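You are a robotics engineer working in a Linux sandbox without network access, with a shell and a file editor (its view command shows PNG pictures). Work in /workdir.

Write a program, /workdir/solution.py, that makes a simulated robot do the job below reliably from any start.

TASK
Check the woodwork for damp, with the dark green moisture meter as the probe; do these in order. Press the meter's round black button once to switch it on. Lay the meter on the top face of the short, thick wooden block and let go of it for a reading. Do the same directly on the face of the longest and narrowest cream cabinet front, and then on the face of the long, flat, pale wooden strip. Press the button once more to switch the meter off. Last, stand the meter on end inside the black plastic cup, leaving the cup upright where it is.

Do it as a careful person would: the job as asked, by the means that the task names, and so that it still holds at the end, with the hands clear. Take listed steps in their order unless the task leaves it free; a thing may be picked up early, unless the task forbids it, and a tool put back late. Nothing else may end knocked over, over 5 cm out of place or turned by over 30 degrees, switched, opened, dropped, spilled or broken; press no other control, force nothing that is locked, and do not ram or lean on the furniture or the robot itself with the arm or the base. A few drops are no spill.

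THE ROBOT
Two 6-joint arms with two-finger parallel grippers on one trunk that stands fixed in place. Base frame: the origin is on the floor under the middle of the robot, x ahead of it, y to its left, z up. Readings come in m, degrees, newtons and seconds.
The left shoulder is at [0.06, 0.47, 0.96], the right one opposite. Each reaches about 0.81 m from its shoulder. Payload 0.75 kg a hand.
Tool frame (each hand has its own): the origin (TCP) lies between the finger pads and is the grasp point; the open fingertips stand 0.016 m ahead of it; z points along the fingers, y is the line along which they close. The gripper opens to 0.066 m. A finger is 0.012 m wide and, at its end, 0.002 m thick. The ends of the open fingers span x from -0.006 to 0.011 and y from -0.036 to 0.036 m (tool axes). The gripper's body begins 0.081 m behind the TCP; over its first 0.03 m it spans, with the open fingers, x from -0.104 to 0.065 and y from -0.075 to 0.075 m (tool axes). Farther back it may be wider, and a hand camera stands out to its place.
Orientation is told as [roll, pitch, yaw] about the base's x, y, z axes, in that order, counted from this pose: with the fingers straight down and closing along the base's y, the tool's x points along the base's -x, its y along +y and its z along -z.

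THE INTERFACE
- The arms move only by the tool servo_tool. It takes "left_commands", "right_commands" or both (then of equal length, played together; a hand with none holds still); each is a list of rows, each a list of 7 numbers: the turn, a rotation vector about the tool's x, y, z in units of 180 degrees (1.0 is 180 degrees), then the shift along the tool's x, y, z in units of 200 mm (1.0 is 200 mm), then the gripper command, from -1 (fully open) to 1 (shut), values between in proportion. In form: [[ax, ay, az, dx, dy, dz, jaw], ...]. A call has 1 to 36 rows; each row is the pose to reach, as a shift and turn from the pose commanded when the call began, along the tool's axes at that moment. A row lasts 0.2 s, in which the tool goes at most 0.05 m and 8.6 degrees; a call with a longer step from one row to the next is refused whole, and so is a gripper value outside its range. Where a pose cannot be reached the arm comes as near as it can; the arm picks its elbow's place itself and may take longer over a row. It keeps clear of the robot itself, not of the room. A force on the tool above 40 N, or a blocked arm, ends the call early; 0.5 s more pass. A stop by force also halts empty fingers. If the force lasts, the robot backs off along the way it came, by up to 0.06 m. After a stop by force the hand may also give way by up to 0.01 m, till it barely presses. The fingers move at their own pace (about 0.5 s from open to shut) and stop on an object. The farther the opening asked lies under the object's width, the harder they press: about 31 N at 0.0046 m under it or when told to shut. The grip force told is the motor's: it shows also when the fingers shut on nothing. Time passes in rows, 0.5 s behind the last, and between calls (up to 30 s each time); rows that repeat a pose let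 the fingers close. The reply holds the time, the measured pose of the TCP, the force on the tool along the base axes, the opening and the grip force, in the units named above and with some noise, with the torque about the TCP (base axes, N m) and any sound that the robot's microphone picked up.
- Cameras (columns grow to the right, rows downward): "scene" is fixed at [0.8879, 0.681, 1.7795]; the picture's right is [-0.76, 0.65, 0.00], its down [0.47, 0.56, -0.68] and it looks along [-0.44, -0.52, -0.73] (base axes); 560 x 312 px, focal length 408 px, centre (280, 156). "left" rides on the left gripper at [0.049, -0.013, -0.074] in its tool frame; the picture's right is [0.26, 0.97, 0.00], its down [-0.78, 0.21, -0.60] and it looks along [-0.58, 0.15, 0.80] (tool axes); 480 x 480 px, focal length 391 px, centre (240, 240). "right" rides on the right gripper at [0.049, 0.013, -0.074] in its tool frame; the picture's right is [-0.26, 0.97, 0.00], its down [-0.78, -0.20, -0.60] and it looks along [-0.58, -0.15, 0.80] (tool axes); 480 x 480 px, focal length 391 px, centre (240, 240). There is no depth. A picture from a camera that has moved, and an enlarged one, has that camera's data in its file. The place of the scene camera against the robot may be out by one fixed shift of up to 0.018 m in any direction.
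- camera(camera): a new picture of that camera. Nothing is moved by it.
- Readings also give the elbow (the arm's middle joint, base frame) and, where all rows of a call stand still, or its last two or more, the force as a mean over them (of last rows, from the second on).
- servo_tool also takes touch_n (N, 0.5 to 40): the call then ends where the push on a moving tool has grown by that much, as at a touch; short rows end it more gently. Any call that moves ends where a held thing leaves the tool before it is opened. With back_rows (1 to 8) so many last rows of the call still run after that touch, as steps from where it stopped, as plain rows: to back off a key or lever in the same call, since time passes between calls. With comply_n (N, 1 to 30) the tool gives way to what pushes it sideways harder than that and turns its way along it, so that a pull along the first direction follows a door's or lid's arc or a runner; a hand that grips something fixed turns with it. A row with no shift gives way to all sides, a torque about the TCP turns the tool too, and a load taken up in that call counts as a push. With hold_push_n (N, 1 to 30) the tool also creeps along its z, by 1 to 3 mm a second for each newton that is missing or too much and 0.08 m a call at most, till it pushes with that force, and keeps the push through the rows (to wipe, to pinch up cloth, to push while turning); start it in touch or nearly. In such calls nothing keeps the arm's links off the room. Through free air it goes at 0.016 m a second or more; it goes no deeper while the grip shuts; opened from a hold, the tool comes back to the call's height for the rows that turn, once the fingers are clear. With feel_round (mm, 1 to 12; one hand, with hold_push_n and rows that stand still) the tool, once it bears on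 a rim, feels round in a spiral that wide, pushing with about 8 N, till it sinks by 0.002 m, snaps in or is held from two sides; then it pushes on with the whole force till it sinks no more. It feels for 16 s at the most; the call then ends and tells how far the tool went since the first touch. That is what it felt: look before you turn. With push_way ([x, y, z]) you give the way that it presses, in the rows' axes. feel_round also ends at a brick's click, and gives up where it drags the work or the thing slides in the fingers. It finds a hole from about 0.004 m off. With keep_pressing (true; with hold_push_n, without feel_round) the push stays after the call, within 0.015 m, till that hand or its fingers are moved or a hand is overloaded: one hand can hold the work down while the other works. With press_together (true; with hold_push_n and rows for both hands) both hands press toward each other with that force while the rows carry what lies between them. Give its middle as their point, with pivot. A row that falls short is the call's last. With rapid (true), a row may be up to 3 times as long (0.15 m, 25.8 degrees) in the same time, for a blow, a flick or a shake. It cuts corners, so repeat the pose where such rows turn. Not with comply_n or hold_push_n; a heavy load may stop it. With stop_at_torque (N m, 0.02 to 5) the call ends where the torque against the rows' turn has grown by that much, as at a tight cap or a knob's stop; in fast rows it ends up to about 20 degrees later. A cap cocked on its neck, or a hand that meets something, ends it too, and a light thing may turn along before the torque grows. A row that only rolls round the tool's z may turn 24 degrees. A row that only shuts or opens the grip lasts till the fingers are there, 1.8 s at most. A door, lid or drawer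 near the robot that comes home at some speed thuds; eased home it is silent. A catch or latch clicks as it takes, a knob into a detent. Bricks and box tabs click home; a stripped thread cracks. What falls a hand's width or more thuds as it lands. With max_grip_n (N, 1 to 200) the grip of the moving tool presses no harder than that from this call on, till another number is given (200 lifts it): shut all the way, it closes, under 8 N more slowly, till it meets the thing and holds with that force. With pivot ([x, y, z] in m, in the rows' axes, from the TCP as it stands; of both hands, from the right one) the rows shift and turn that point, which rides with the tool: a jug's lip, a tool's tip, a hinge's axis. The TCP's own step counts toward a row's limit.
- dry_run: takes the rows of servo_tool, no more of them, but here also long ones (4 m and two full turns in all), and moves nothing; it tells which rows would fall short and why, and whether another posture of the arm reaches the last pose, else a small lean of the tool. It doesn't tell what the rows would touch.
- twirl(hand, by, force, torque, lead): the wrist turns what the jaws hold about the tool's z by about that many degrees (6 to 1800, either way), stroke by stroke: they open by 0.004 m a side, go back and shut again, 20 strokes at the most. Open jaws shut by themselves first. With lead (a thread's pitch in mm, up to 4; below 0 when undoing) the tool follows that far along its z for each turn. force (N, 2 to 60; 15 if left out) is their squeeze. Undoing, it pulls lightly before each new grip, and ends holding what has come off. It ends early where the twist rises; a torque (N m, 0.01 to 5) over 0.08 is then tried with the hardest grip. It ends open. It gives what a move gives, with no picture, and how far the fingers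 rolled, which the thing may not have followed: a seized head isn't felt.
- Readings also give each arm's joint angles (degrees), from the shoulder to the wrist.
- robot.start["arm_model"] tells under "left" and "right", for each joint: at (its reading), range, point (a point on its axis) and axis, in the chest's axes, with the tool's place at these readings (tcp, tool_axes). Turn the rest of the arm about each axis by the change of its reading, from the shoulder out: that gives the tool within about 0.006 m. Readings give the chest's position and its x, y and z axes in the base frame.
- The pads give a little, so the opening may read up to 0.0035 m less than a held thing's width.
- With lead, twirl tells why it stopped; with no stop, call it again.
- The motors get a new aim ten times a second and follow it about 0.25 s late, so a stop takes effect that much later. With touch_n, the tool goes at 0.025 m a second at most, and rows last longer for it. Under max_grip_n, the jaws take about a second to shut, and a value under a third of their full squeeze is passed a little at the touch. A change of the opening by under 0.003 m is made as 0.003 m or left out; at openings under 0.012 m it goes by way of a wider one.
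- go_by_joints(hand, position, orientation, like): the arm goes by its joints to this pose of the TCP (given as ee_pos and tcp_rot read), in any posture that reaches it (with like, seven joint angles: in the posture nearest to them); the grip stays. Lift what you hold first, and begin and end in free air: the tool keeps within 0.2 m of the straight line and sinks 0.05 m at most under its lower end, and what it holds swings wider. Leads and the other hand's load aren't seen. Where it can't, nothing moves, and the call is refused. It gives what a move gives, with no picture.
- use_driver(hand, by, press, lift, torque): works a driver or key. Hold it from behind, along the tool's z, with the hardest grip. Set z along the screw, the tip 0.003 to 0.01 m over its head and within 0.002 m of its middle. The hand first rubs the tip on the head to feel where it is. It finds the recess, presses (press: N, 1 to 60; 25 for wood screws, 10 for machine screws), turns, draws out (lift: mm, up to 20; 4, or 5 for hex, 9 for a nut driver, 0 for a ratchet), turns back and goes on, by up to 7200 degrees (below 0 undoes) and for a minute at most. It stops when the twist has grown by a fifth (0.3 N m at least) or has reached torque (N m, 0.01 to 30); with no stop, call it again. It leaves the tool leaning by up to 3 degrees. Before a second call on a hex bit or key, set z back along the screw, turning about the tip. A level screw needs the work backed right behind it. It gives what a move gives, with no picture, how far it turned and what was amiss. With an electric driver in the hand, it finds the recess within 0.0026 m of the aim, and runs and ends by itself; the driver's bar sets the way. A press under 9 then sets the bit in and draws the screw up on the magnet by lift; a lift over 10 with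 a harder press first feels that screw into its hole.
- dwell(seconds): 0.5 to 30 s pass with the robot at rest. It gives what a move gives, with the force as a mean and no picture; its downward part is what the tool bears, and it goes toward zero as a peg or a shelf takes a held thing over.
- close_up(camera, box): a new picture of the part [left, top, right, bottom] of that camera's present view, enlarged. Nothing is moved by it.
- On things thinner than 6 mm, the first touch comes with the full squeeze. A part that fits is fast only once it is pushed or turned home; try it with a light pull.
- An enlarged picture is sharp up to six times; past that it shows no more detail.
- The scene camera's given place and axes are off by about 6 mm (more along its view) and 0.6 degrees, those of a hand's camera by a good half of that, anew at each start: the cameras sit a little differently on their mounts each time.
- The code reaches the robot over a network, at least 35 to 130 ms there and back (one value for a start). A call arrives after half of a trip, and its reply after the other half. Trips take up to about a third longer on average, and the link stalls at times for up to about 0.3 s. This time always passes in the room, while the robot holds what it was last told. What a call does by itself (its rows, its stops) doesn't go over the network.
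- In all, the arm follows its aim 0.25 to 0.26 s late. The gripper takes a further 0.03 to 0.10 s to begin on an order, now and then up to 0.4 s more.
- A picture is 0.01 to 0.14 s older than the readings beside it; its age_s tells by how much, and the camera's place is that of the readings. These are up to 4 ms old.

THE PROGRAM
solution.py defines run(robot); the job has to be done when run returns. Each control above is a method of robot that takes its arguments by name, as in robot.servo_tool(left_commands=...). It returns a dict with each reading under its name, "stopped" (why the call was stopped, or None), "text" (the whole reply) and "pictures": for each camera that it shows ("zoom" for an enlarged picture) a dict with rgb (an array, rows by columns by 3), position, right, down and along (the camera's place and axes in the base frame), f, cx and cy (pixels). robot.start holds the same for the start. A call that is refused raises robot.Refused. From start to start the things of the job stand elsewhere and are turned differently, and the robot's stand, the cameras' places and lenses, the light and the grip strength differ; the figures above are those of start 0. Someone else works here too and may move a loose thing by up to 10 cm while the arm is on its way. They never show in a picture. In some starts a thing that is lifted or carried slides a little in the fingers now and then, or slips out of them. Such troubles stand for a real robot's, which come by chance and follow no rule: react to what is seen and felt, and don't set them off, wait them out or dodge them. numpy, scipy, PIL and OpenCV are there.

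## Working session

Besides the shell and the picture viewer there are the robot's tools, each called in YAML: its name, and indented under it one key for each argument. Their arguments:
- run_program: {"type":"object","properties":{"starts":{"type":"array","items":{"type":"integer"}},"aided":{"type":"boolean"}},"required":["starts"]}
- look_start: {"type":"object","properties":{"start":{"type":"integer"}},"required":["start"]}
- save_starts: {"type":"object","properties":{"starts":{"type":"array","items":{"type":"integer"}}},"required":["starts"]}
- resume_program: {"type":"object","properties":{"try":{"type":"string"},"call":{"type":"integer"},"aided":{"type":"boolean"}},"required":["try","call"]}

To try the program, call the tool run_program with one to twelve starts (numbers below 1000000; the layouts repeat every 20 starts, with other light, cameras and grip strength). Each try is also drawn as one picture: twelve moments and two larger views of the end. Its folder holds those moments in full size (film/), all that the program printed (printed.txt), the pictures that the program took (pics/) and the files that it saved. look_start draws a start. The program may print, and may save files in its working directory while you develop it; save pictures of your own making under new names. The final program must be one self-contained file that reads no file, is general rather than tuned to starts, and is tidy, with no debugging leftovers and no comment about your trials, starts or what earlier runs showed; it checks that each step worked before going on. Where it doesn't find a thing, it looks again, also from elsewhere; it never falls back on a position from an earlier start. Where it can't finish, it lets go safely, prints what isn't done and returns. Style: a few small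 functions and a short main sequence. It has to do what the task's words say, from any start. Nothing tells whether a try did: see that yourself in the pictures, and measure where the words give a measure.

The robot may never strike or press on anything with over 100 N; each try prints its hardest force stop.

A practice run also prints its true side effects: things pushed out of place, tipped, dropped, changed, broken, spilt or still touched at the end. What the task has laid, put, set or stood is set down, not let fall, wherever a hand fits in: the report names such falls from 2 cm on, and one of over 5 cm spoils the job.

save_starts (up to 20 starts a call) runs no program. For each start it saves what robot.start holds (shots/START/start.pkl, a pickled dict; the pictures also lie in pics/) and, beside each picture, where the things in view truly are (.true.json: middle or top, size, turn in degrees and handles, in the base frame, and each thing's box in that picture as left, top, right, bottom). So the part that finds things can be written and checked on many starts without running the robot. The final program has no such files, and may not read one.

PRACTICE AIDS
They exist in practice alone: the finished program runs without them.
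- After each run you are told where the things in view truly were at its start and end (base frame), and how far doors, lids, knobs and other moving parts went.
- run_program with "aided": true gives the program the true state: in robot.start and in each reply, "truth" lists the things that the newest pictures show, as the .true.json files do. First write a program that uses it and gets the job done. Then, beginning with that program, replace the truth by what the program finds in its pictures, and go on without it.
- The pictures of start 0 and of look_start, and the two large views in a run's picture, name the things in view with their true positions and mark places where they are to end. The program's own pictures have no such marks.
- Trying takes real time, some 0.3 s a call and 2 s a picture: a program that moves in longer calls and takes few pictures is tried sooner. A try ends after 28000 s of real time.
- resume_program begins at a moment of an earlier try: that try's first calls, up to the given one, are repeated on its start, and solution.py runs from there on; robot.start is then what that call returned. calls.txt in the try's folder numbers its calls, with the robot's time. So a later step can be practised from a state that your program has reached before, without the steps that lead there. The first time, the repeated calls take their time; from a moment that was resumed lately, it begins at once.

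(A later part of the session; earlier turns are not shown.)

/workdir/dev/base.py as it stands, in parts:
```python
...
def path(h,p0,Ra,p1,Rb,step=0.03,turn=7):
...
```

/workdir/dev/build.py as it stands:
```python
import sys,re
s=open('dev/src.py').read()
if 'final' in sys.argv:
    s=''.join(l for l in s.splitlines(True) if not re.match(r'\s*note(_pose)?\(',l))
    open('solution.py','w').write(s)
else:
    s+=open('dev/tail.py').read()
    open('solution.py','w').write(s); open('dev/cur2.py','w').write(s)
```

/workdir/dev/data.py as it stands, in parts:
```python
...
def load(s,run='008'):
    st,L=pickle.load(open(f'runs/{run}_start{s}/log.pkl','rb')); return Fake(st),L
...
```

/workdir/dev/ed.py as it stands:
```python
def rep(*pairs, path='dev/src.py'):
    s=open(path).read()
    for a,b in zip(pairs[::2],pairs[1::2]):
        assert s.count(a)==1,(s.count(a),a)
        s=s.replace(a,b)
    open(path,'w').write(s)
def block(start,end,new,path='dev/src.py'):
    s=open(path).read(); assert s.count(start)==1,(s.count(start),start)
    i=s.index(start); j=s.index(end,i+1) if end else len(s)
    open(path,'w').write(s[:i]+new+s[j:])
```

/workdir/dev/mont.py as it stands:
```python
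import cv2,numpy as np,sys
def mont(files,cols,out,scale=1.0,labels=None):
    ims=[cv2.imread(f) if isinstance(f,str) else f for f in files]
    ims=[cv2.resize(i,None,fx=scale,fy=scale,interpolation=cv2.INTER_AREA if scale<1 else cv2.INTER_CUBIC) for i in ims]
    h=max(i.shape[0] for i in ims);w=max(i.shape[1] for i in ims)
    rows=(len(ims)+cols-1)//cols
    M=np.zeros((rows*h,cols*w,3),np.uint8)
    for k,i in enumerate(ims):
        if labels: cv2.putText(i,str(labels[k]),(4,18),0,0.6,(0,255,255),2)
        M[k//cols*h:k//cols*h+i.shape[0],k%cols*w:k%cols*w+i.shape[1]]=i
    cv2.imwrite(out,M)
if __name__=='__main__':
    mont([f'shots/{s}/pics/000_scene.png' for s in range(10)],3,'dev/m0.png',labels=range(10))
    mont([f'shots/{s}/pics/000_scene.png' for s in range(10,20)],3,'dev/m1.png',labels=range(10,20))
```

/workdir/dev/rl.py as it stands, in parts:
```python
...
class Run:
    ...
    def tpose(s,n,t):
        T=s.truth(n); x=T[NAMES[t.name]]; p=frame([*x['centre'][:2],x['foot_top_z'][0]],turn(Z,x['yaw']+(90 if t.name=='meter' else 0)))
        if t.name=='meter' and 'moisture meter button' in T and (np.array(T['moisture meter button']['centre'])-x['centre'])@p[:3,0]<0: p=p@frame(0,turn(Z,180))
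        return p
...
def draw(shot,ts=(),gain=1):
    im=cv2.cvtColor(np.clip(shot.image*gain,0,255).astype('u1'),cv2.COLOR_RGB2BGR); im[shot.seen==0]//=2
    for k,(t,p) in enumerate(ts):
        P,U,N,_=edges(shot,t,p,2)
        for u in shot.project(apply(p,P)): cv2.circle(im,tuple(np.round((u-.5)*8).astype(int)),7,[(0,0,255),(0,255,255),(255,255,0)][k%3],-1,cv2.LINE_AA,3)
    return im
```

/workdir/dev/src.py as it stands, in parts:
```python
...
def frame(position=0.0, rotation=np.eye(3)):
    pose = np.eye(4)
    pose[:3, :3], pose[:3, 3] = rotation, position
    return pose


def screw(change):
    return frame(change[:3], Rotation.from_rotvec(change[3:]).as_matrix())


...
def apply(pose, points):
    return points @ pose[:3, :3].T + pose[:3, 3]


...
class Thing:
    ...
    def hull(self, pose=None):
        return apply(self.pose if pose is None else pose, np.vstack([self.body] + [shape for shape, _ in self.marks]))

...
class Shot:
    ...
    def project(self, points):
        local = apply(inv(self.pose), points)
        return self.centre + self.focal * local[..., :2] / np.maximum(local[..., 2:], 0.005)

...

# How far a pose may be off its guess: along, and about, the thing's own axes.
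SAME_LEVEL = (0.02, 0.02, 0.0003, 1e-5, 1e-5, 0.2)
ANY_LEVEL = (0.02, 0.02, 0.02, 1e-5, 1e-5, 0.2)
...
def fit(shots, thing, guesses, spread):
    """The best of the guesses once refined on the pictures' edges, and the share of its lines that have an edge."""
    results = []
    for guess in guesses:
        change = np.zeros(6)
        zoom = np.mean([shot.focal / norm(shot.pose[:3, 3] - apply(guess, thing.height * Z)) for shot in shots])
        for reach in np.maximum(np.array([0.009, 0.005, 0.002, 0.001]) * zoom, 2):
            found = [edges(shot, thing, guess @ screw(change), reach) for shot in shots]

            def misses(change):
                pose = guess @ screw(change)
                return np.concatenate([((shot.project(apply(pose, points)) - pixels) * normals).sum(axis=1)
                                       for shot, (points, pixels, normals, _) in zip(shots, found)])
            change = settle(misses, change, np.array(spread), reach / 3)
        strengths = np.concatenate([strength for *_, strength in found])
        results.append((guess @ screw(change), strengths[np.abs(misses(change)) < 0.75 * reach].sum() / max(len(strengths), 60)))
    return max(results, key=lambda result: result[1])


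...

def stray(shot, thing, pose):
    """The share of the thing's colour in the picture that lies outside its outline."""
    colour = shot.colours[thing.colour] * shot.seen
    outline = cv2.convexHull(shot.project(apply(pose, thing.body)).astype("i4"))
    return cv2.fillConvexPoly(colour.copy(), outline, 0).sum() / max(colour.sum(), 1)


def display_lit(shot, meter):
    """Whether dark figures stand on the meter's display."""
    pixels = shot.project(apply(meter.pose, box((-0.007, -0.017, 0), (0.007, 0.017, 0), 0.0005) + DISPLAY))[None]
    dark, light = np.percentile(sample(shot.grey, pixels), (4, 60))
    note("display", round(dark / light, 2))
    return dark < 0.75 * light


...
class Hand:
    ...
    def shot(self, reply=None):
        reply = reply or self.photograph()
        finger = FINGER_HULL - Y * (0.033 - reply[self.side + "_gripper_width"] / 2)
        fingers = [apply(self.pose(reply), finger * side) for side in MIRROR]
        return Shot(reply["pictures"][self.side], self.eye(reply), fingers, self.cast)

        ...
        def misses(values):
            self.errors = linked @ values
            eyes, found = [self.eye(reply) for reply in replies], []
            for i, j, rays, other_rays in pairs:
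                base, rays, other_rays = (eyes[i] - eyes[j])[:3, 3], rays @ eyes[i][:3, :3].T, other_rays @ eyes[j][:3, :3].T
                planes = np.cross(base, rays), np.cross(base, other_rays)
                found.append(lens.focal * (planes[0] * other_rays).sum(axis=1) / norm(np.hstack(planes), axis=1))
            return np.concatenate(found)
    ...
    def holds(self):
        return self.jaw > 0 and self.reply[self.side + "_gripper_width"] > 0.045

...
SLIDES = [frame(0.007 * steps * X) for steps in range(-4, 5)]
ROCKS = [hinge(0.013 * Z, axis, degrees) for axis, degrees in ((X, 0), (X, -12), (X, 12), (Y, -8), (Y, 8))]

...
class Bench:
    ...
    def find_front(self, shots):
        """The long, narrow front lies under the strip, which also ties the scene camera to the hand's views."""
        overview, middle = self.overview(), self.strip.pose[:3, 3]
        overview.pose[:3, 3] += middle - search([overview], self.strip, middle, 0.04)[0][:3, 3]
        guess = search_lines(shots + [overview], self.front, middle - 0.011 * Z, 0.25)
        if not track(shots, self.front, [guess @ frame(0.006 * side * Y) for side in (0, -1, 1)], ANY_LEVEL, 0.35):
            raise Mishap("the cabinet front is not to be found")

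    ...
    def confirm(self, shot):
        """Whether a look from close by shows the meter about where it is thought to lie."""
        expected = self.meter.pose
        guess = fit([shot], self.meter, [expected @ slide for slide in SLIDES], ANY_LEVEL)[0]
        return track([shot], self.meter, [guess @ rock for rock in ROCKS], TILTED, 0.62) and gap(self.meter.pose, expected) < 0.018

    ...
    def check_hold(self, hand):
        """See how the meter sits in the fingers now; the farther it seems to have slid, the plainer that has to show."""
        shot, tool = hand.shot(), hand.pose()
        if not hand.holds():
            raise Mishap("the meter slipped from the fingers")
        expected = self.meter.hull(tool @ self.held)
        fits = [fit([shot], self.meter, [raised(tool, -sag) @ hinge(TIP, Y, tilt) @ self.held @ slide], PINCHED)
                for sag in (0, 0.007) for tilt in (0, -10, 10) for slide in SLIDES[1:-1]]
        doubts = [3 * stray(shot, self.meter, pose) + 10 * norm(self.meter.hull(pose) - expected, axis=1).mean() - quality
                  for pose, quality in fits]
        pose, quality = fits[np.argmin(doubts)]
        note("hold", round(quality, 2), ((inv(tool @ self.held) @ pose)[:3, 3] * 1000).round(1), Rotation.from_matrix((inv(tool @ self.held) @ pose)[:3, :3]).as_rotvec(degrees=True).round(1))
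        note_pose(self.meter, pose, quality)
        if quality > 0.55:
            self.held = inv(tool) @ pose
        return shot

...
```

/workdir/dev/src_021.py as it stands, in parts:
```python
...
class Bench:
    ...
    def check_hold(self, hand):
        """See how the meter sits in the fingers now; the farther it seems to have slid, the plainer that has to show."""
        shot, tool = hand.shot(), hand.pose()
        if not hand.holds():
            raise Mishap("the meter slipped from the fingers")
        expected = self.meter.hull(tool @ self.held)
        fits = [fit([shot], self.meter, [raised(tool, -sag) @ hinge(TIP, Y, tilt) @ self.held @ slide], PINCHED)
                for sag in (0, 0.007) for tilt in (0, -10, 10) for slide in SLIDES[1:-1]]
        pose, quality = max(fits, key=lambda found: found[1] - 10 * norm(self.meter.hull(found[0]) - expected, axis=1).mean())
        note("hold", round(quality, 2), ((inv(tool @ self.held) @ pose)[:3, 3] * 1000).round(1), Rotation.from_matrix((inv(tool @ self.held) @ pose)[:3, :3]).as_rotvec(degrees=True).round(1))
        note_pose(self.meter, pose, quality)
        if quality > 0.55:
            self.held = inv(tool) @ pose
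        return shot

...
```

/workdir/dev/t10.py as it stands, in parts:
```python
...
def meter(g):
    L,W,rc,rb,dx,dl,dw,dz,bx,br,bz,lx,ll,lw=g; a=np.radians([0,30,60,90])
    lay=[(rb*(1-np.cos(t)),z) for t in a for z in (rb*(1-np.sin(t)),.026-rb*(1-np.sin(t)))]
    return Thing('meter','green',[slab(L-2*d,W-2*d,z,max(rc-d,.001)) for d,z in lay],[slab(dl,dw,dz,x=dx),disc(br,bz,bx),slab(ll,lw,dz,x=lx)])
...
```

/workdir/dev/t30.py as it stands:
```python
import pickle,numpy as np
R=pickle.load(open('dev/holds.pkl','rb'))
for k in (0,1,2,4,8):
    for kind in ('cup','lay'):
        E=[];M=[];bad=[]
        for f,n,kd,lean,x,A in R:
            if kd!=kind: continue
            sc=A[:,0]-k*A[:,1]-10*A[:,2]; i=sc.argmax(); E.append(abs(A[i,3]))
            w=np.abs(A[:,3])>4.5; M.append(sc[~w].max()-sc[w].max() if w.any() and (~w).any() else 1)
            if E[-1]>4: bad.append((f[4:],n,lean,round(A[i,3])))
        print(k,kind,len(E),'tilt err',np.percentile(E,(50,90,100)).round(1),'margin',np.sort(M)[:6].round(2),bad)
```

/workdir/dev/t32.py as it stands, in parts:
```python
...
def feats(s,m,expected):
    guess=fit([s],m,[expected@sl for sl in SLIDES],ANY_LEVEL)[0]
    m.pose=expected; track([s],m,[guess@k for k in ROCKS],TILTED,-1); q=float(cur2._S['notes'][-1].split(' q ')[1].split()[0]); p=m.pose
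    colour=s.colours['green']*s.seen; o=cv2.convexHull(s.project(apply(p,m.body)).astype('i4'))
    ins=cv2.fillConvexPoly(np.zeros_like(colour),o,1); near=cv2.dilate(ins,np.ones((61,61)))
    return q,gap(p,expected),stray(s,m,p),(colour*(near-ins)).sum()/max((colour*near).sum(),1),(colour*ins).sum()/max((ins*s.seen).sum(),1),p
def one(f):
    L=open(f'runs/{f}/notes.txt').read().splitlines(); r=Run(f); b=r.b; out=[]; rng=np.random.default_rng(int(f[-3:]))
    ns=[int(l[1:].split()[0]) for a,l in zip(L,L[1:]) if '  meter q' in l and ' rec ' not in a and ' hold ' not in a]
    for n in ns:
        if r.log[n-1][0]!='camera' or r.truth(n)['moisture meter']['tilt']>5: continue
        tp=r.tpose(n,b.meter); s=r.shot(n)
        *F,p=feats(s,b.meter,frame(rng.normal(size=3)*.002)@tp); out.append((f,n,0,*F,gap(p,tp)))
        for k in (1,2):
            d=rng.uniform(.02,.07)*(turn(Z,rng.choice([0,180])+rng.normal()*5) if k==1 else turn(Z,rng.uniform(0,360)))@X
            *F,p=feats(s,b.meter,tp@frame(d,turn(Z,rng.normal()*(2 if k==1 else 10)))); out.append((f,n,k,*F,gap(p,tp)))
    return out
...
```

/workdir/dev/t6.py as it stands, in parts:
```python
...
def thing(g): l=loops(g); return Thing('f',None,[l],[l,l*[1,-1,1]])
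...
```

```bash
cd /workdir && python3 - <<'E'
import sys; sys.path.insert(0,'dev')
from ed import *
block("def stray(shot, thing, pose):","def display_lit","")
rep('''# How far a pose may be off its guess''','''def stray(shot, thing, pose):
    """The share of the thing's colour round about its outline that lies outside of it."""
    colour = shot.colours[thing.colour] * shot.seen
    inside = cv2.fillConvexPoly(np.zeros_like(colour), cv2.convexHull(shot.project(apply(pose, thing.body)).astype("i4")), 1)
    return (colour * (cv2.dilate(inside, np.ones((61, 61))) - inside)).sum() / max((colour * inside).sum(), 1)


# How far a pose may be off its guess''',
'''        strengths = np.concatenate([strength for *_, strength in found])
        results.append((guess @ screw(change), strengths[np.abs(misses(change)) < 0.75 * reach].sum() / max(len(strengths), 60)))
''','''        pose, strengths = guess @ screw(change), np.concatenate([strength for *_, strength in found])
        quality = strengths[np.abs(misses(change)) < 0.75 * reach].sum() / max(len(strengths), 60)
        if thing.colour == "green":
            quality -= 2 * np.median([stray(shot, thing, pose) for shot in shots])
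        results.append((pose, quality))
''',
'''        doubts = [3 * stray(shot, self.meter, pose) + 10 * norm(self.meter.hull(pose) - expected, axis=1).mean() - quality
                  for pose, quality in fits]
        pose, quality = fits[np.argmin(doubts)]
''','''        pose, quality = max(fits, key=lambda found: found[1] - 10 * norm(self.meter.hull(found[0]) - expected, axis=1).mean())
''')
E
python3 dev/build.py; time python3 dev/t32.py 022 023 024; cat > dev/t33.py <<'E'
import pickle,numpy as np
np.set_printoptions(linewidth=200,suppress=True)
R=pickle.load(open('/workdir/dev/conf.pkl','rb')); A=np.array([x[2:] for x in R],float)
T=A[A[:,0]==0]; print(len(T),'true: q,gap,stray,local,fill,err'); print(np.percentile(T[:,1:],(0,2,10,50,90,98,100),axis=0).round(3))
for x in sorted([x for x in R if x[2]==0],key=lambda x:x[3])[:10]+[x for x in R if x[2]==0 and x[-1]>.014]: print(x[:2],np.round(np.array(x[3:],float),3))
W=A[(A[:,0]>0)&(A[:,2]<.018)&(A[:,6]>.018)]; print(len(W),'wrong of',(A[:,0]>0).sum())
print(W[np.argsort(-W[:,1])[:14]].round(3))
E
python3 dev/t33.py
```

```text
419 true: q,gap,stray,local,fill,err
[[-0.17   0.001  0.     0.     0.132  0.001]
 [ 0.394  0.002  0.     0.     0.31   0.002]
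 [ 0.59   0.003  0.001  0.001  0.401  0.002]
 [ 0.77   0.006  0.01   0.01   0.578  0.005]
 [ 0.87   0.011  0.039  0.037  0.707  0.01 ]
 [ 0.91   0.037  0.066  0.062  0.748  0.037]
 [ 0.96   0.056  0.31   0.237  0.805  0.058]]
('023_start139', 214) [-0.17   0.007  0.31   0.237  0.326  0.007]
('024_start159', 233) [-0.14   0.004  0.254  0.203  0.531  0.002]
('023_start139', 149) [0.05  0.025 0.248 0.199 0.403 0.025]
('024_start144', 215) [0.1   0.003 0.218 0.179 0.603 0.004]
('022_start121', 183) [0.19  0.033 0.186 0.157 0.43  0.037]
('023_start134', 170) [0.24  0.041 0.131 0.116 0.454 0.046]
('022_start121', 172) [0.26  0.048 0.133 0.117 0.47  0.047]
('024_start144', 133) [0.35  0.038 0.029 0.028 0.538 0.038]
('023_start134', 131) [0.39  0.004 0.057 0.054 0.401 0.003]
('022_start128', 211) [0.4   0.006 0.033 0.032 0.524 0.005]
('022_start120', 153) [0.65  0.02  0.003 0.003 0.603 0.019]
('022_start121', 143) [0.57  0.04  0.002 0.002 0.495 0.04 ]
('022_start121', 172) [0.26  0.048 0.133 0.117 0.47  0.047]
('022_start121', 183) [0.19  0.033 0.186 0.157 0.43  0.037]
('022_start123', 145) [0.52  0.022 0.023 0.023 0.417 0.021]
('022_start127', 143) [0.59  0.034 0.    0.    0.509 0.034]
('022_start132', 53) [0.72  0.019 0.001 0.001 0.634 0.016]
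('023_start134', 139) [0.54  0.024 0.038 0.037 0.53  0.027]
('023_start134', 170) [0.24  0.041 0.131 0.116 0.454 0.046]
('023_start134', 181) [0.42  0.056 0.047 0.045 0.459 0.058]
('023_start138', 241) [0.4   0.038 0.051 0.049 0.651 0.037]
('023_start139', 149) [0.05  0.025 0.248 0.199 0.403 0.025]
('023_start139', 174) [0.51  0.035 0.034 0.033 0.422 0.036]
('023_start139', 185) [0.51  0.038 0.059 0.055 0.34  0.038]
('023_start140', 138) [0.53  0.022 0.    0.    0.456 0.022]
('023_start141', 142) [0.67  0.043 0.003 0.003 0.473 0.043]
('023_start146', 142) [0.71  0.034 0.    0.    0.475 0.034]
('024_start144', 133) [0.35  0.038 0.029 0.028 0.538 0.038]
('024_start150', 194) [0.4   0.027 0.04  0.038 0.38  0.027]
('024_start154', 140) [0.48  0.046 0.05  0.048 0.508 0.047]
('024_start156', 213) [0.42  0.024 0.047 0.045 0.452 0.025]
302 wrong of 838
[[1.    0.55  0.012 0.01  0.01  0.509 0.036]
 [1.    0.54  0.01  0.008 0.008 0.441 0.058]
 [2.    0.54  0.013 0.053 0.051 0.508 0.046]
 [1.    0.54  0.013 0.023 0.022 0.599 0.042]
 [1.    0.54  0.017 0.024 0.023 0.463 0.05 ]
 [2.    0.54  0.014 0.036 0.035 0.525 0.033]
 [1.    0.53  0.01  0.031 0.03  0.627 0.028]
 [1.    0.52  0.012 0.019 0.019 0.337 0.048]
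 [1.    0.52  0.017 0.038 0.037 0.617 0.039]
 [1.    0.51  0.012 0.012 0.012 0.49  0.031]
 [1.    0.5   0.015 0.047 0.045 0.563 0.029]
 [1.    0.49  0.01  0.045 0.043 0.667 0.04 ]
 [2.    0.48  0.014 0.007 0.007 0.559 0.025]
 [1.    0.47  0.013 0.072 0.067 0.667 0.042]]
real	3m57.304s
user	7m5.274s
sys	0m0.663s
```

```bash
cd /workdir && python3 - <<'E'
import sys; sys.path.insert(0,'dev')
from rl import *
ims=[];ms=[]
for nm,n in (('023_start139',214),('024_start159',233),('024_start144',215)):
    r=Run(nm); b=r.b; s=r.shot(n)
    ims.append(draw(s,[(b.meter,r.tpose(n,b.meter))],gain=1.2)); ms.append(cv2.cvtColor((s.colours['green']*255).astype('u1'),cv2.COLOR_GRAY2BGR))
cv2.imwrite('dev/o.png',np.vstack([np.hstack(ims),np.hstack(ms)]))
E
```

```text
(no output)
```

View /workdir/dev/o.png

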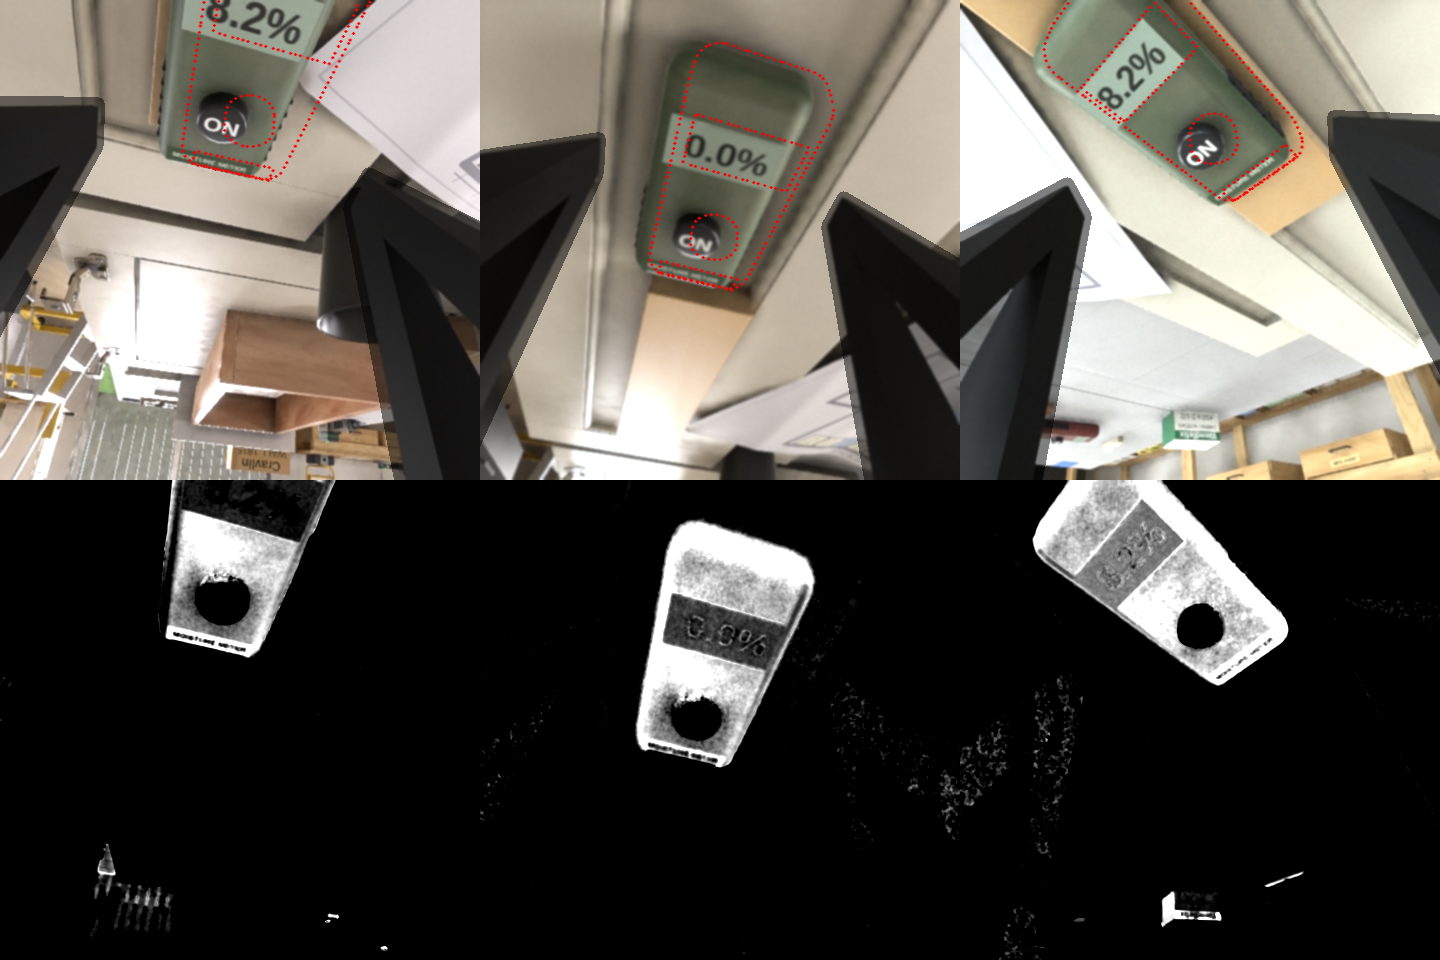

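```bash
cd /workdir && python3 - <<'E'
import sys; sys.path.insert(0,'dev')
from ed import *
rep("[expected @ slide for slide in SLIDES], ANY_LEVEL)[0]","[expected @ slide @ side for slide in SLIDES for side in SIDESTEPS], ANY_LEVEL)[0]",
"ROCKS = [","SIDESTEPS = [frame(0.007 * steps * Y) for steps in (0, -1, 1)]\nROCKS = [",
"[guess @ frame(0.006 * side * Y) for side in (0, -1, 1)]","[guess @ side for side in SIDESTEPS]")
rep("[expected@sl for sl in SLIDES]","[expected@sl@sd for sl in SLIDES for sd in SIDESTEPS]","for k in (1,2):","for k in (1+len(out)//2%2,):",path='dev/t32.py')
E
python3 dev/build.py; time python3 dev/t32.py 022 023 024; python3 dev/t33.py
```

```text
419 true: q,gap,stray,local,fill,err
[[0.45  0.001 0.    0.    0.132 0.001]
 [0.554 0.002 0.    0.    0.31  0.002]
 [0.64  0.003 0.001 0.001 0.418 0.002]
 [0.77  0.006 0.01  0.01  0.588 0.005]
 [0.88  0.01  0.033 0.032 0.712 0.009]
 [0.92  0.013 0.046 0.044 0.748 0.013]
 [0.96  0.027 0.122 0.109 0.805 0.027]]
('022_start129', 138) [0.45  0.026 0.015 0.014 0.529 0.024]
('023_start134', 139) [0.48  0.027 0.004 0.004 0.477 0.027]
('023_start134', 218) [0.5   0.006 0.019 0.019 0.501 0.005]
('022_start121', 53) [0.52  0.006 0.122 0.109 0.67  0.006]
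('023_start134', 242) [0.52  0.013 0.015 0.014 0.56  0.012]
('022_start122', 217) [0.53  0.008 0.    0.    0.704 0.006]
('023_start136', 218) [0.54  0.004 0.002 0.002 0.604 0.007]
('023_start131', 53) [0.55  0.011 0.056 0.053 0.743 0.008]
('023_start136', 234) [0.55  0.012 0.001 0.001 0.599 0.007]
('022_start124', 219) [0.56  0.004 0.018 0.018 0.669 0.008]
('022_start129', 138) [0.45  0.026 0.015 0.014 0.529 0.024]
('022_start132', 53) [0.68  0.02  0.001 0.001 0.631 0.017]
('023_start134', 139) [0.48  0.027 0.004 0.004 0.477 0.027]
115 wrong of 419
[[1.    0.51  0.005 0.    0.    0.36  0.035]
 [1.    0.5   0.017 0.041 0.039 0.615 0.035]
 [1.    0.48  0.012 0.005 0.005 0.443 0.068]
 [1.    0.44  0.016 0.03  0.03  0.466 0.042]
 [1.    0.44  0.014 0.07  0.065 0.343 0.049]
 [1.    0.43  0.007 0.055 0.052 0.684 0.046]
 [1.    0.42  0.008 0.048 0.045 0.72  0.038]
 [1.    0.39  0.018 0.047 0.045 0.742 0.046]
 [1.    0.38  0.016 0.03  0.029 0.339 0.075]
 [1.    0.38  0.011 0.035 0.034 0.686 0.043]
 [1.    0.38  0.014 0.104 0.094 0.605 0.043]
 [1.    0.38  0.017 0.074 0.069 0.695 0.038]
 [2.    0.37  0.016 0.026 0.026 0.299 0.056]
 [1.    0.36  0.012 0.083 0.076 0.293 0.065]]
real	6m3.947s
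user	10m53.547s
sys	0m0.679s
```

```bash
cd /workdir && sed -i 's/for rock in ROCKS\], TILTED, 0.62)/for rock in ROCKS], TILTED, 0.52)/' dev/src.py && python3 dev/build.py && python3 dev/t25.py 022 023 024; sed -i 's/for k in (0,1,2,4,8)/for k in (0,)/' dev/t30.py; python3 dev/t29.py 021 022 023 024; python3 dev/t30.py; python3 - <<'E'
import pickle,numpy as np
R=pickle.load(open('/workdir/dev/holds.pkl','rb'))
for kind in ('cup','lay'):
    Q=[A[(A[:,0]-10*A[:,2]).argmax(),0] for f,n,kd,l,x,A in R if kd==kind]; print(kind,np.percentile(Q,(0,2,10,50)).round(2))
E
```

```text
349 guess gap pct [0.004 0.009 0.012 0.019] score [0.54 0.68 0.78] q [0.52 0.67 0.75] second round 56
022_start124 257 [0.019 0.582 1.    0.52  0.022 1.    4.   ]
023_start139 146 [0.012 0.754 1.    0.76  0.013 1.    2.   ]
023_start141 139 [0.011 0.803 1.    0.72  0.012 1.    2.   ]
023_start148 138 [0.009 0.807 1.    0.67  0.013 1.    4.   ]
024_start159 193 [0.012 0.806 1.    0.67  0.015 1.    4.   ]
0 cup 47 tilt err [0.3 0.8 1.1] margin [0.13 0.14 0.14 0.15 0.16 0.16] []
0 lay 190 tilt err [ 0.6  1.6 11.4] margin [-0.23 -0.12 -0.07 -0.05 -0.04 -0.02] [('start110', 117, 45, 5), ('start120', 86, 32, 7), ('start126', 145, 45, 11), ('start136', 120, 38, 10), ('start137', 191, 26, 6), ('start156', 121, 38, 9)]
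cup [0.7  0.71 0.72 0.76]
lay [0.64 0.66 0.72 0.86]
```

```bash
cd /workdir; ls; ls dev | head -80; wc -l dev/src.py
```

```text
dev
pics
runs
shots
solution.py
start0
G.json
ba.py
base.py
build.py
cal.pkl
cal1.py
chk.py
conf.pkl
ctx.py
cur.py
cur2.py
data.py
e7.py
ed.py
em.py
exp1.py
exp2.py
exp3.py
exp4.py
exp5.py
exp6.py
exp7.py
exp8.py
fing.pkl
fits.pkl
fits2.pkl
grip.py
gt.py
holds.pkl
hstat.py
jump.py
lag.py
m0.png
m1.png
mont.py
moved.py
o.png
o2.png
o_003_start0.png
o_003_start20.png
o_003_start9.png
plan0.py
r0.png
r1.png
ref.pkl
rl.py
s1.py
s2.py
src.py
src_012.py
src_021.py
src_023.py
t1.py
t10.py
t11.py
t12.py
t13.py
t14.py
t15.py
t16.py
t17.py
t18.py
t19.py
t2.py
t20.py
t21.py
t22.py
t23.py
t24.py
t25.py
t26.py
t27.py
t28.py
t29.py
t3.py
t30.py
t31.py
t32.py
t33.py
t4.py
920 dev/src.py
```

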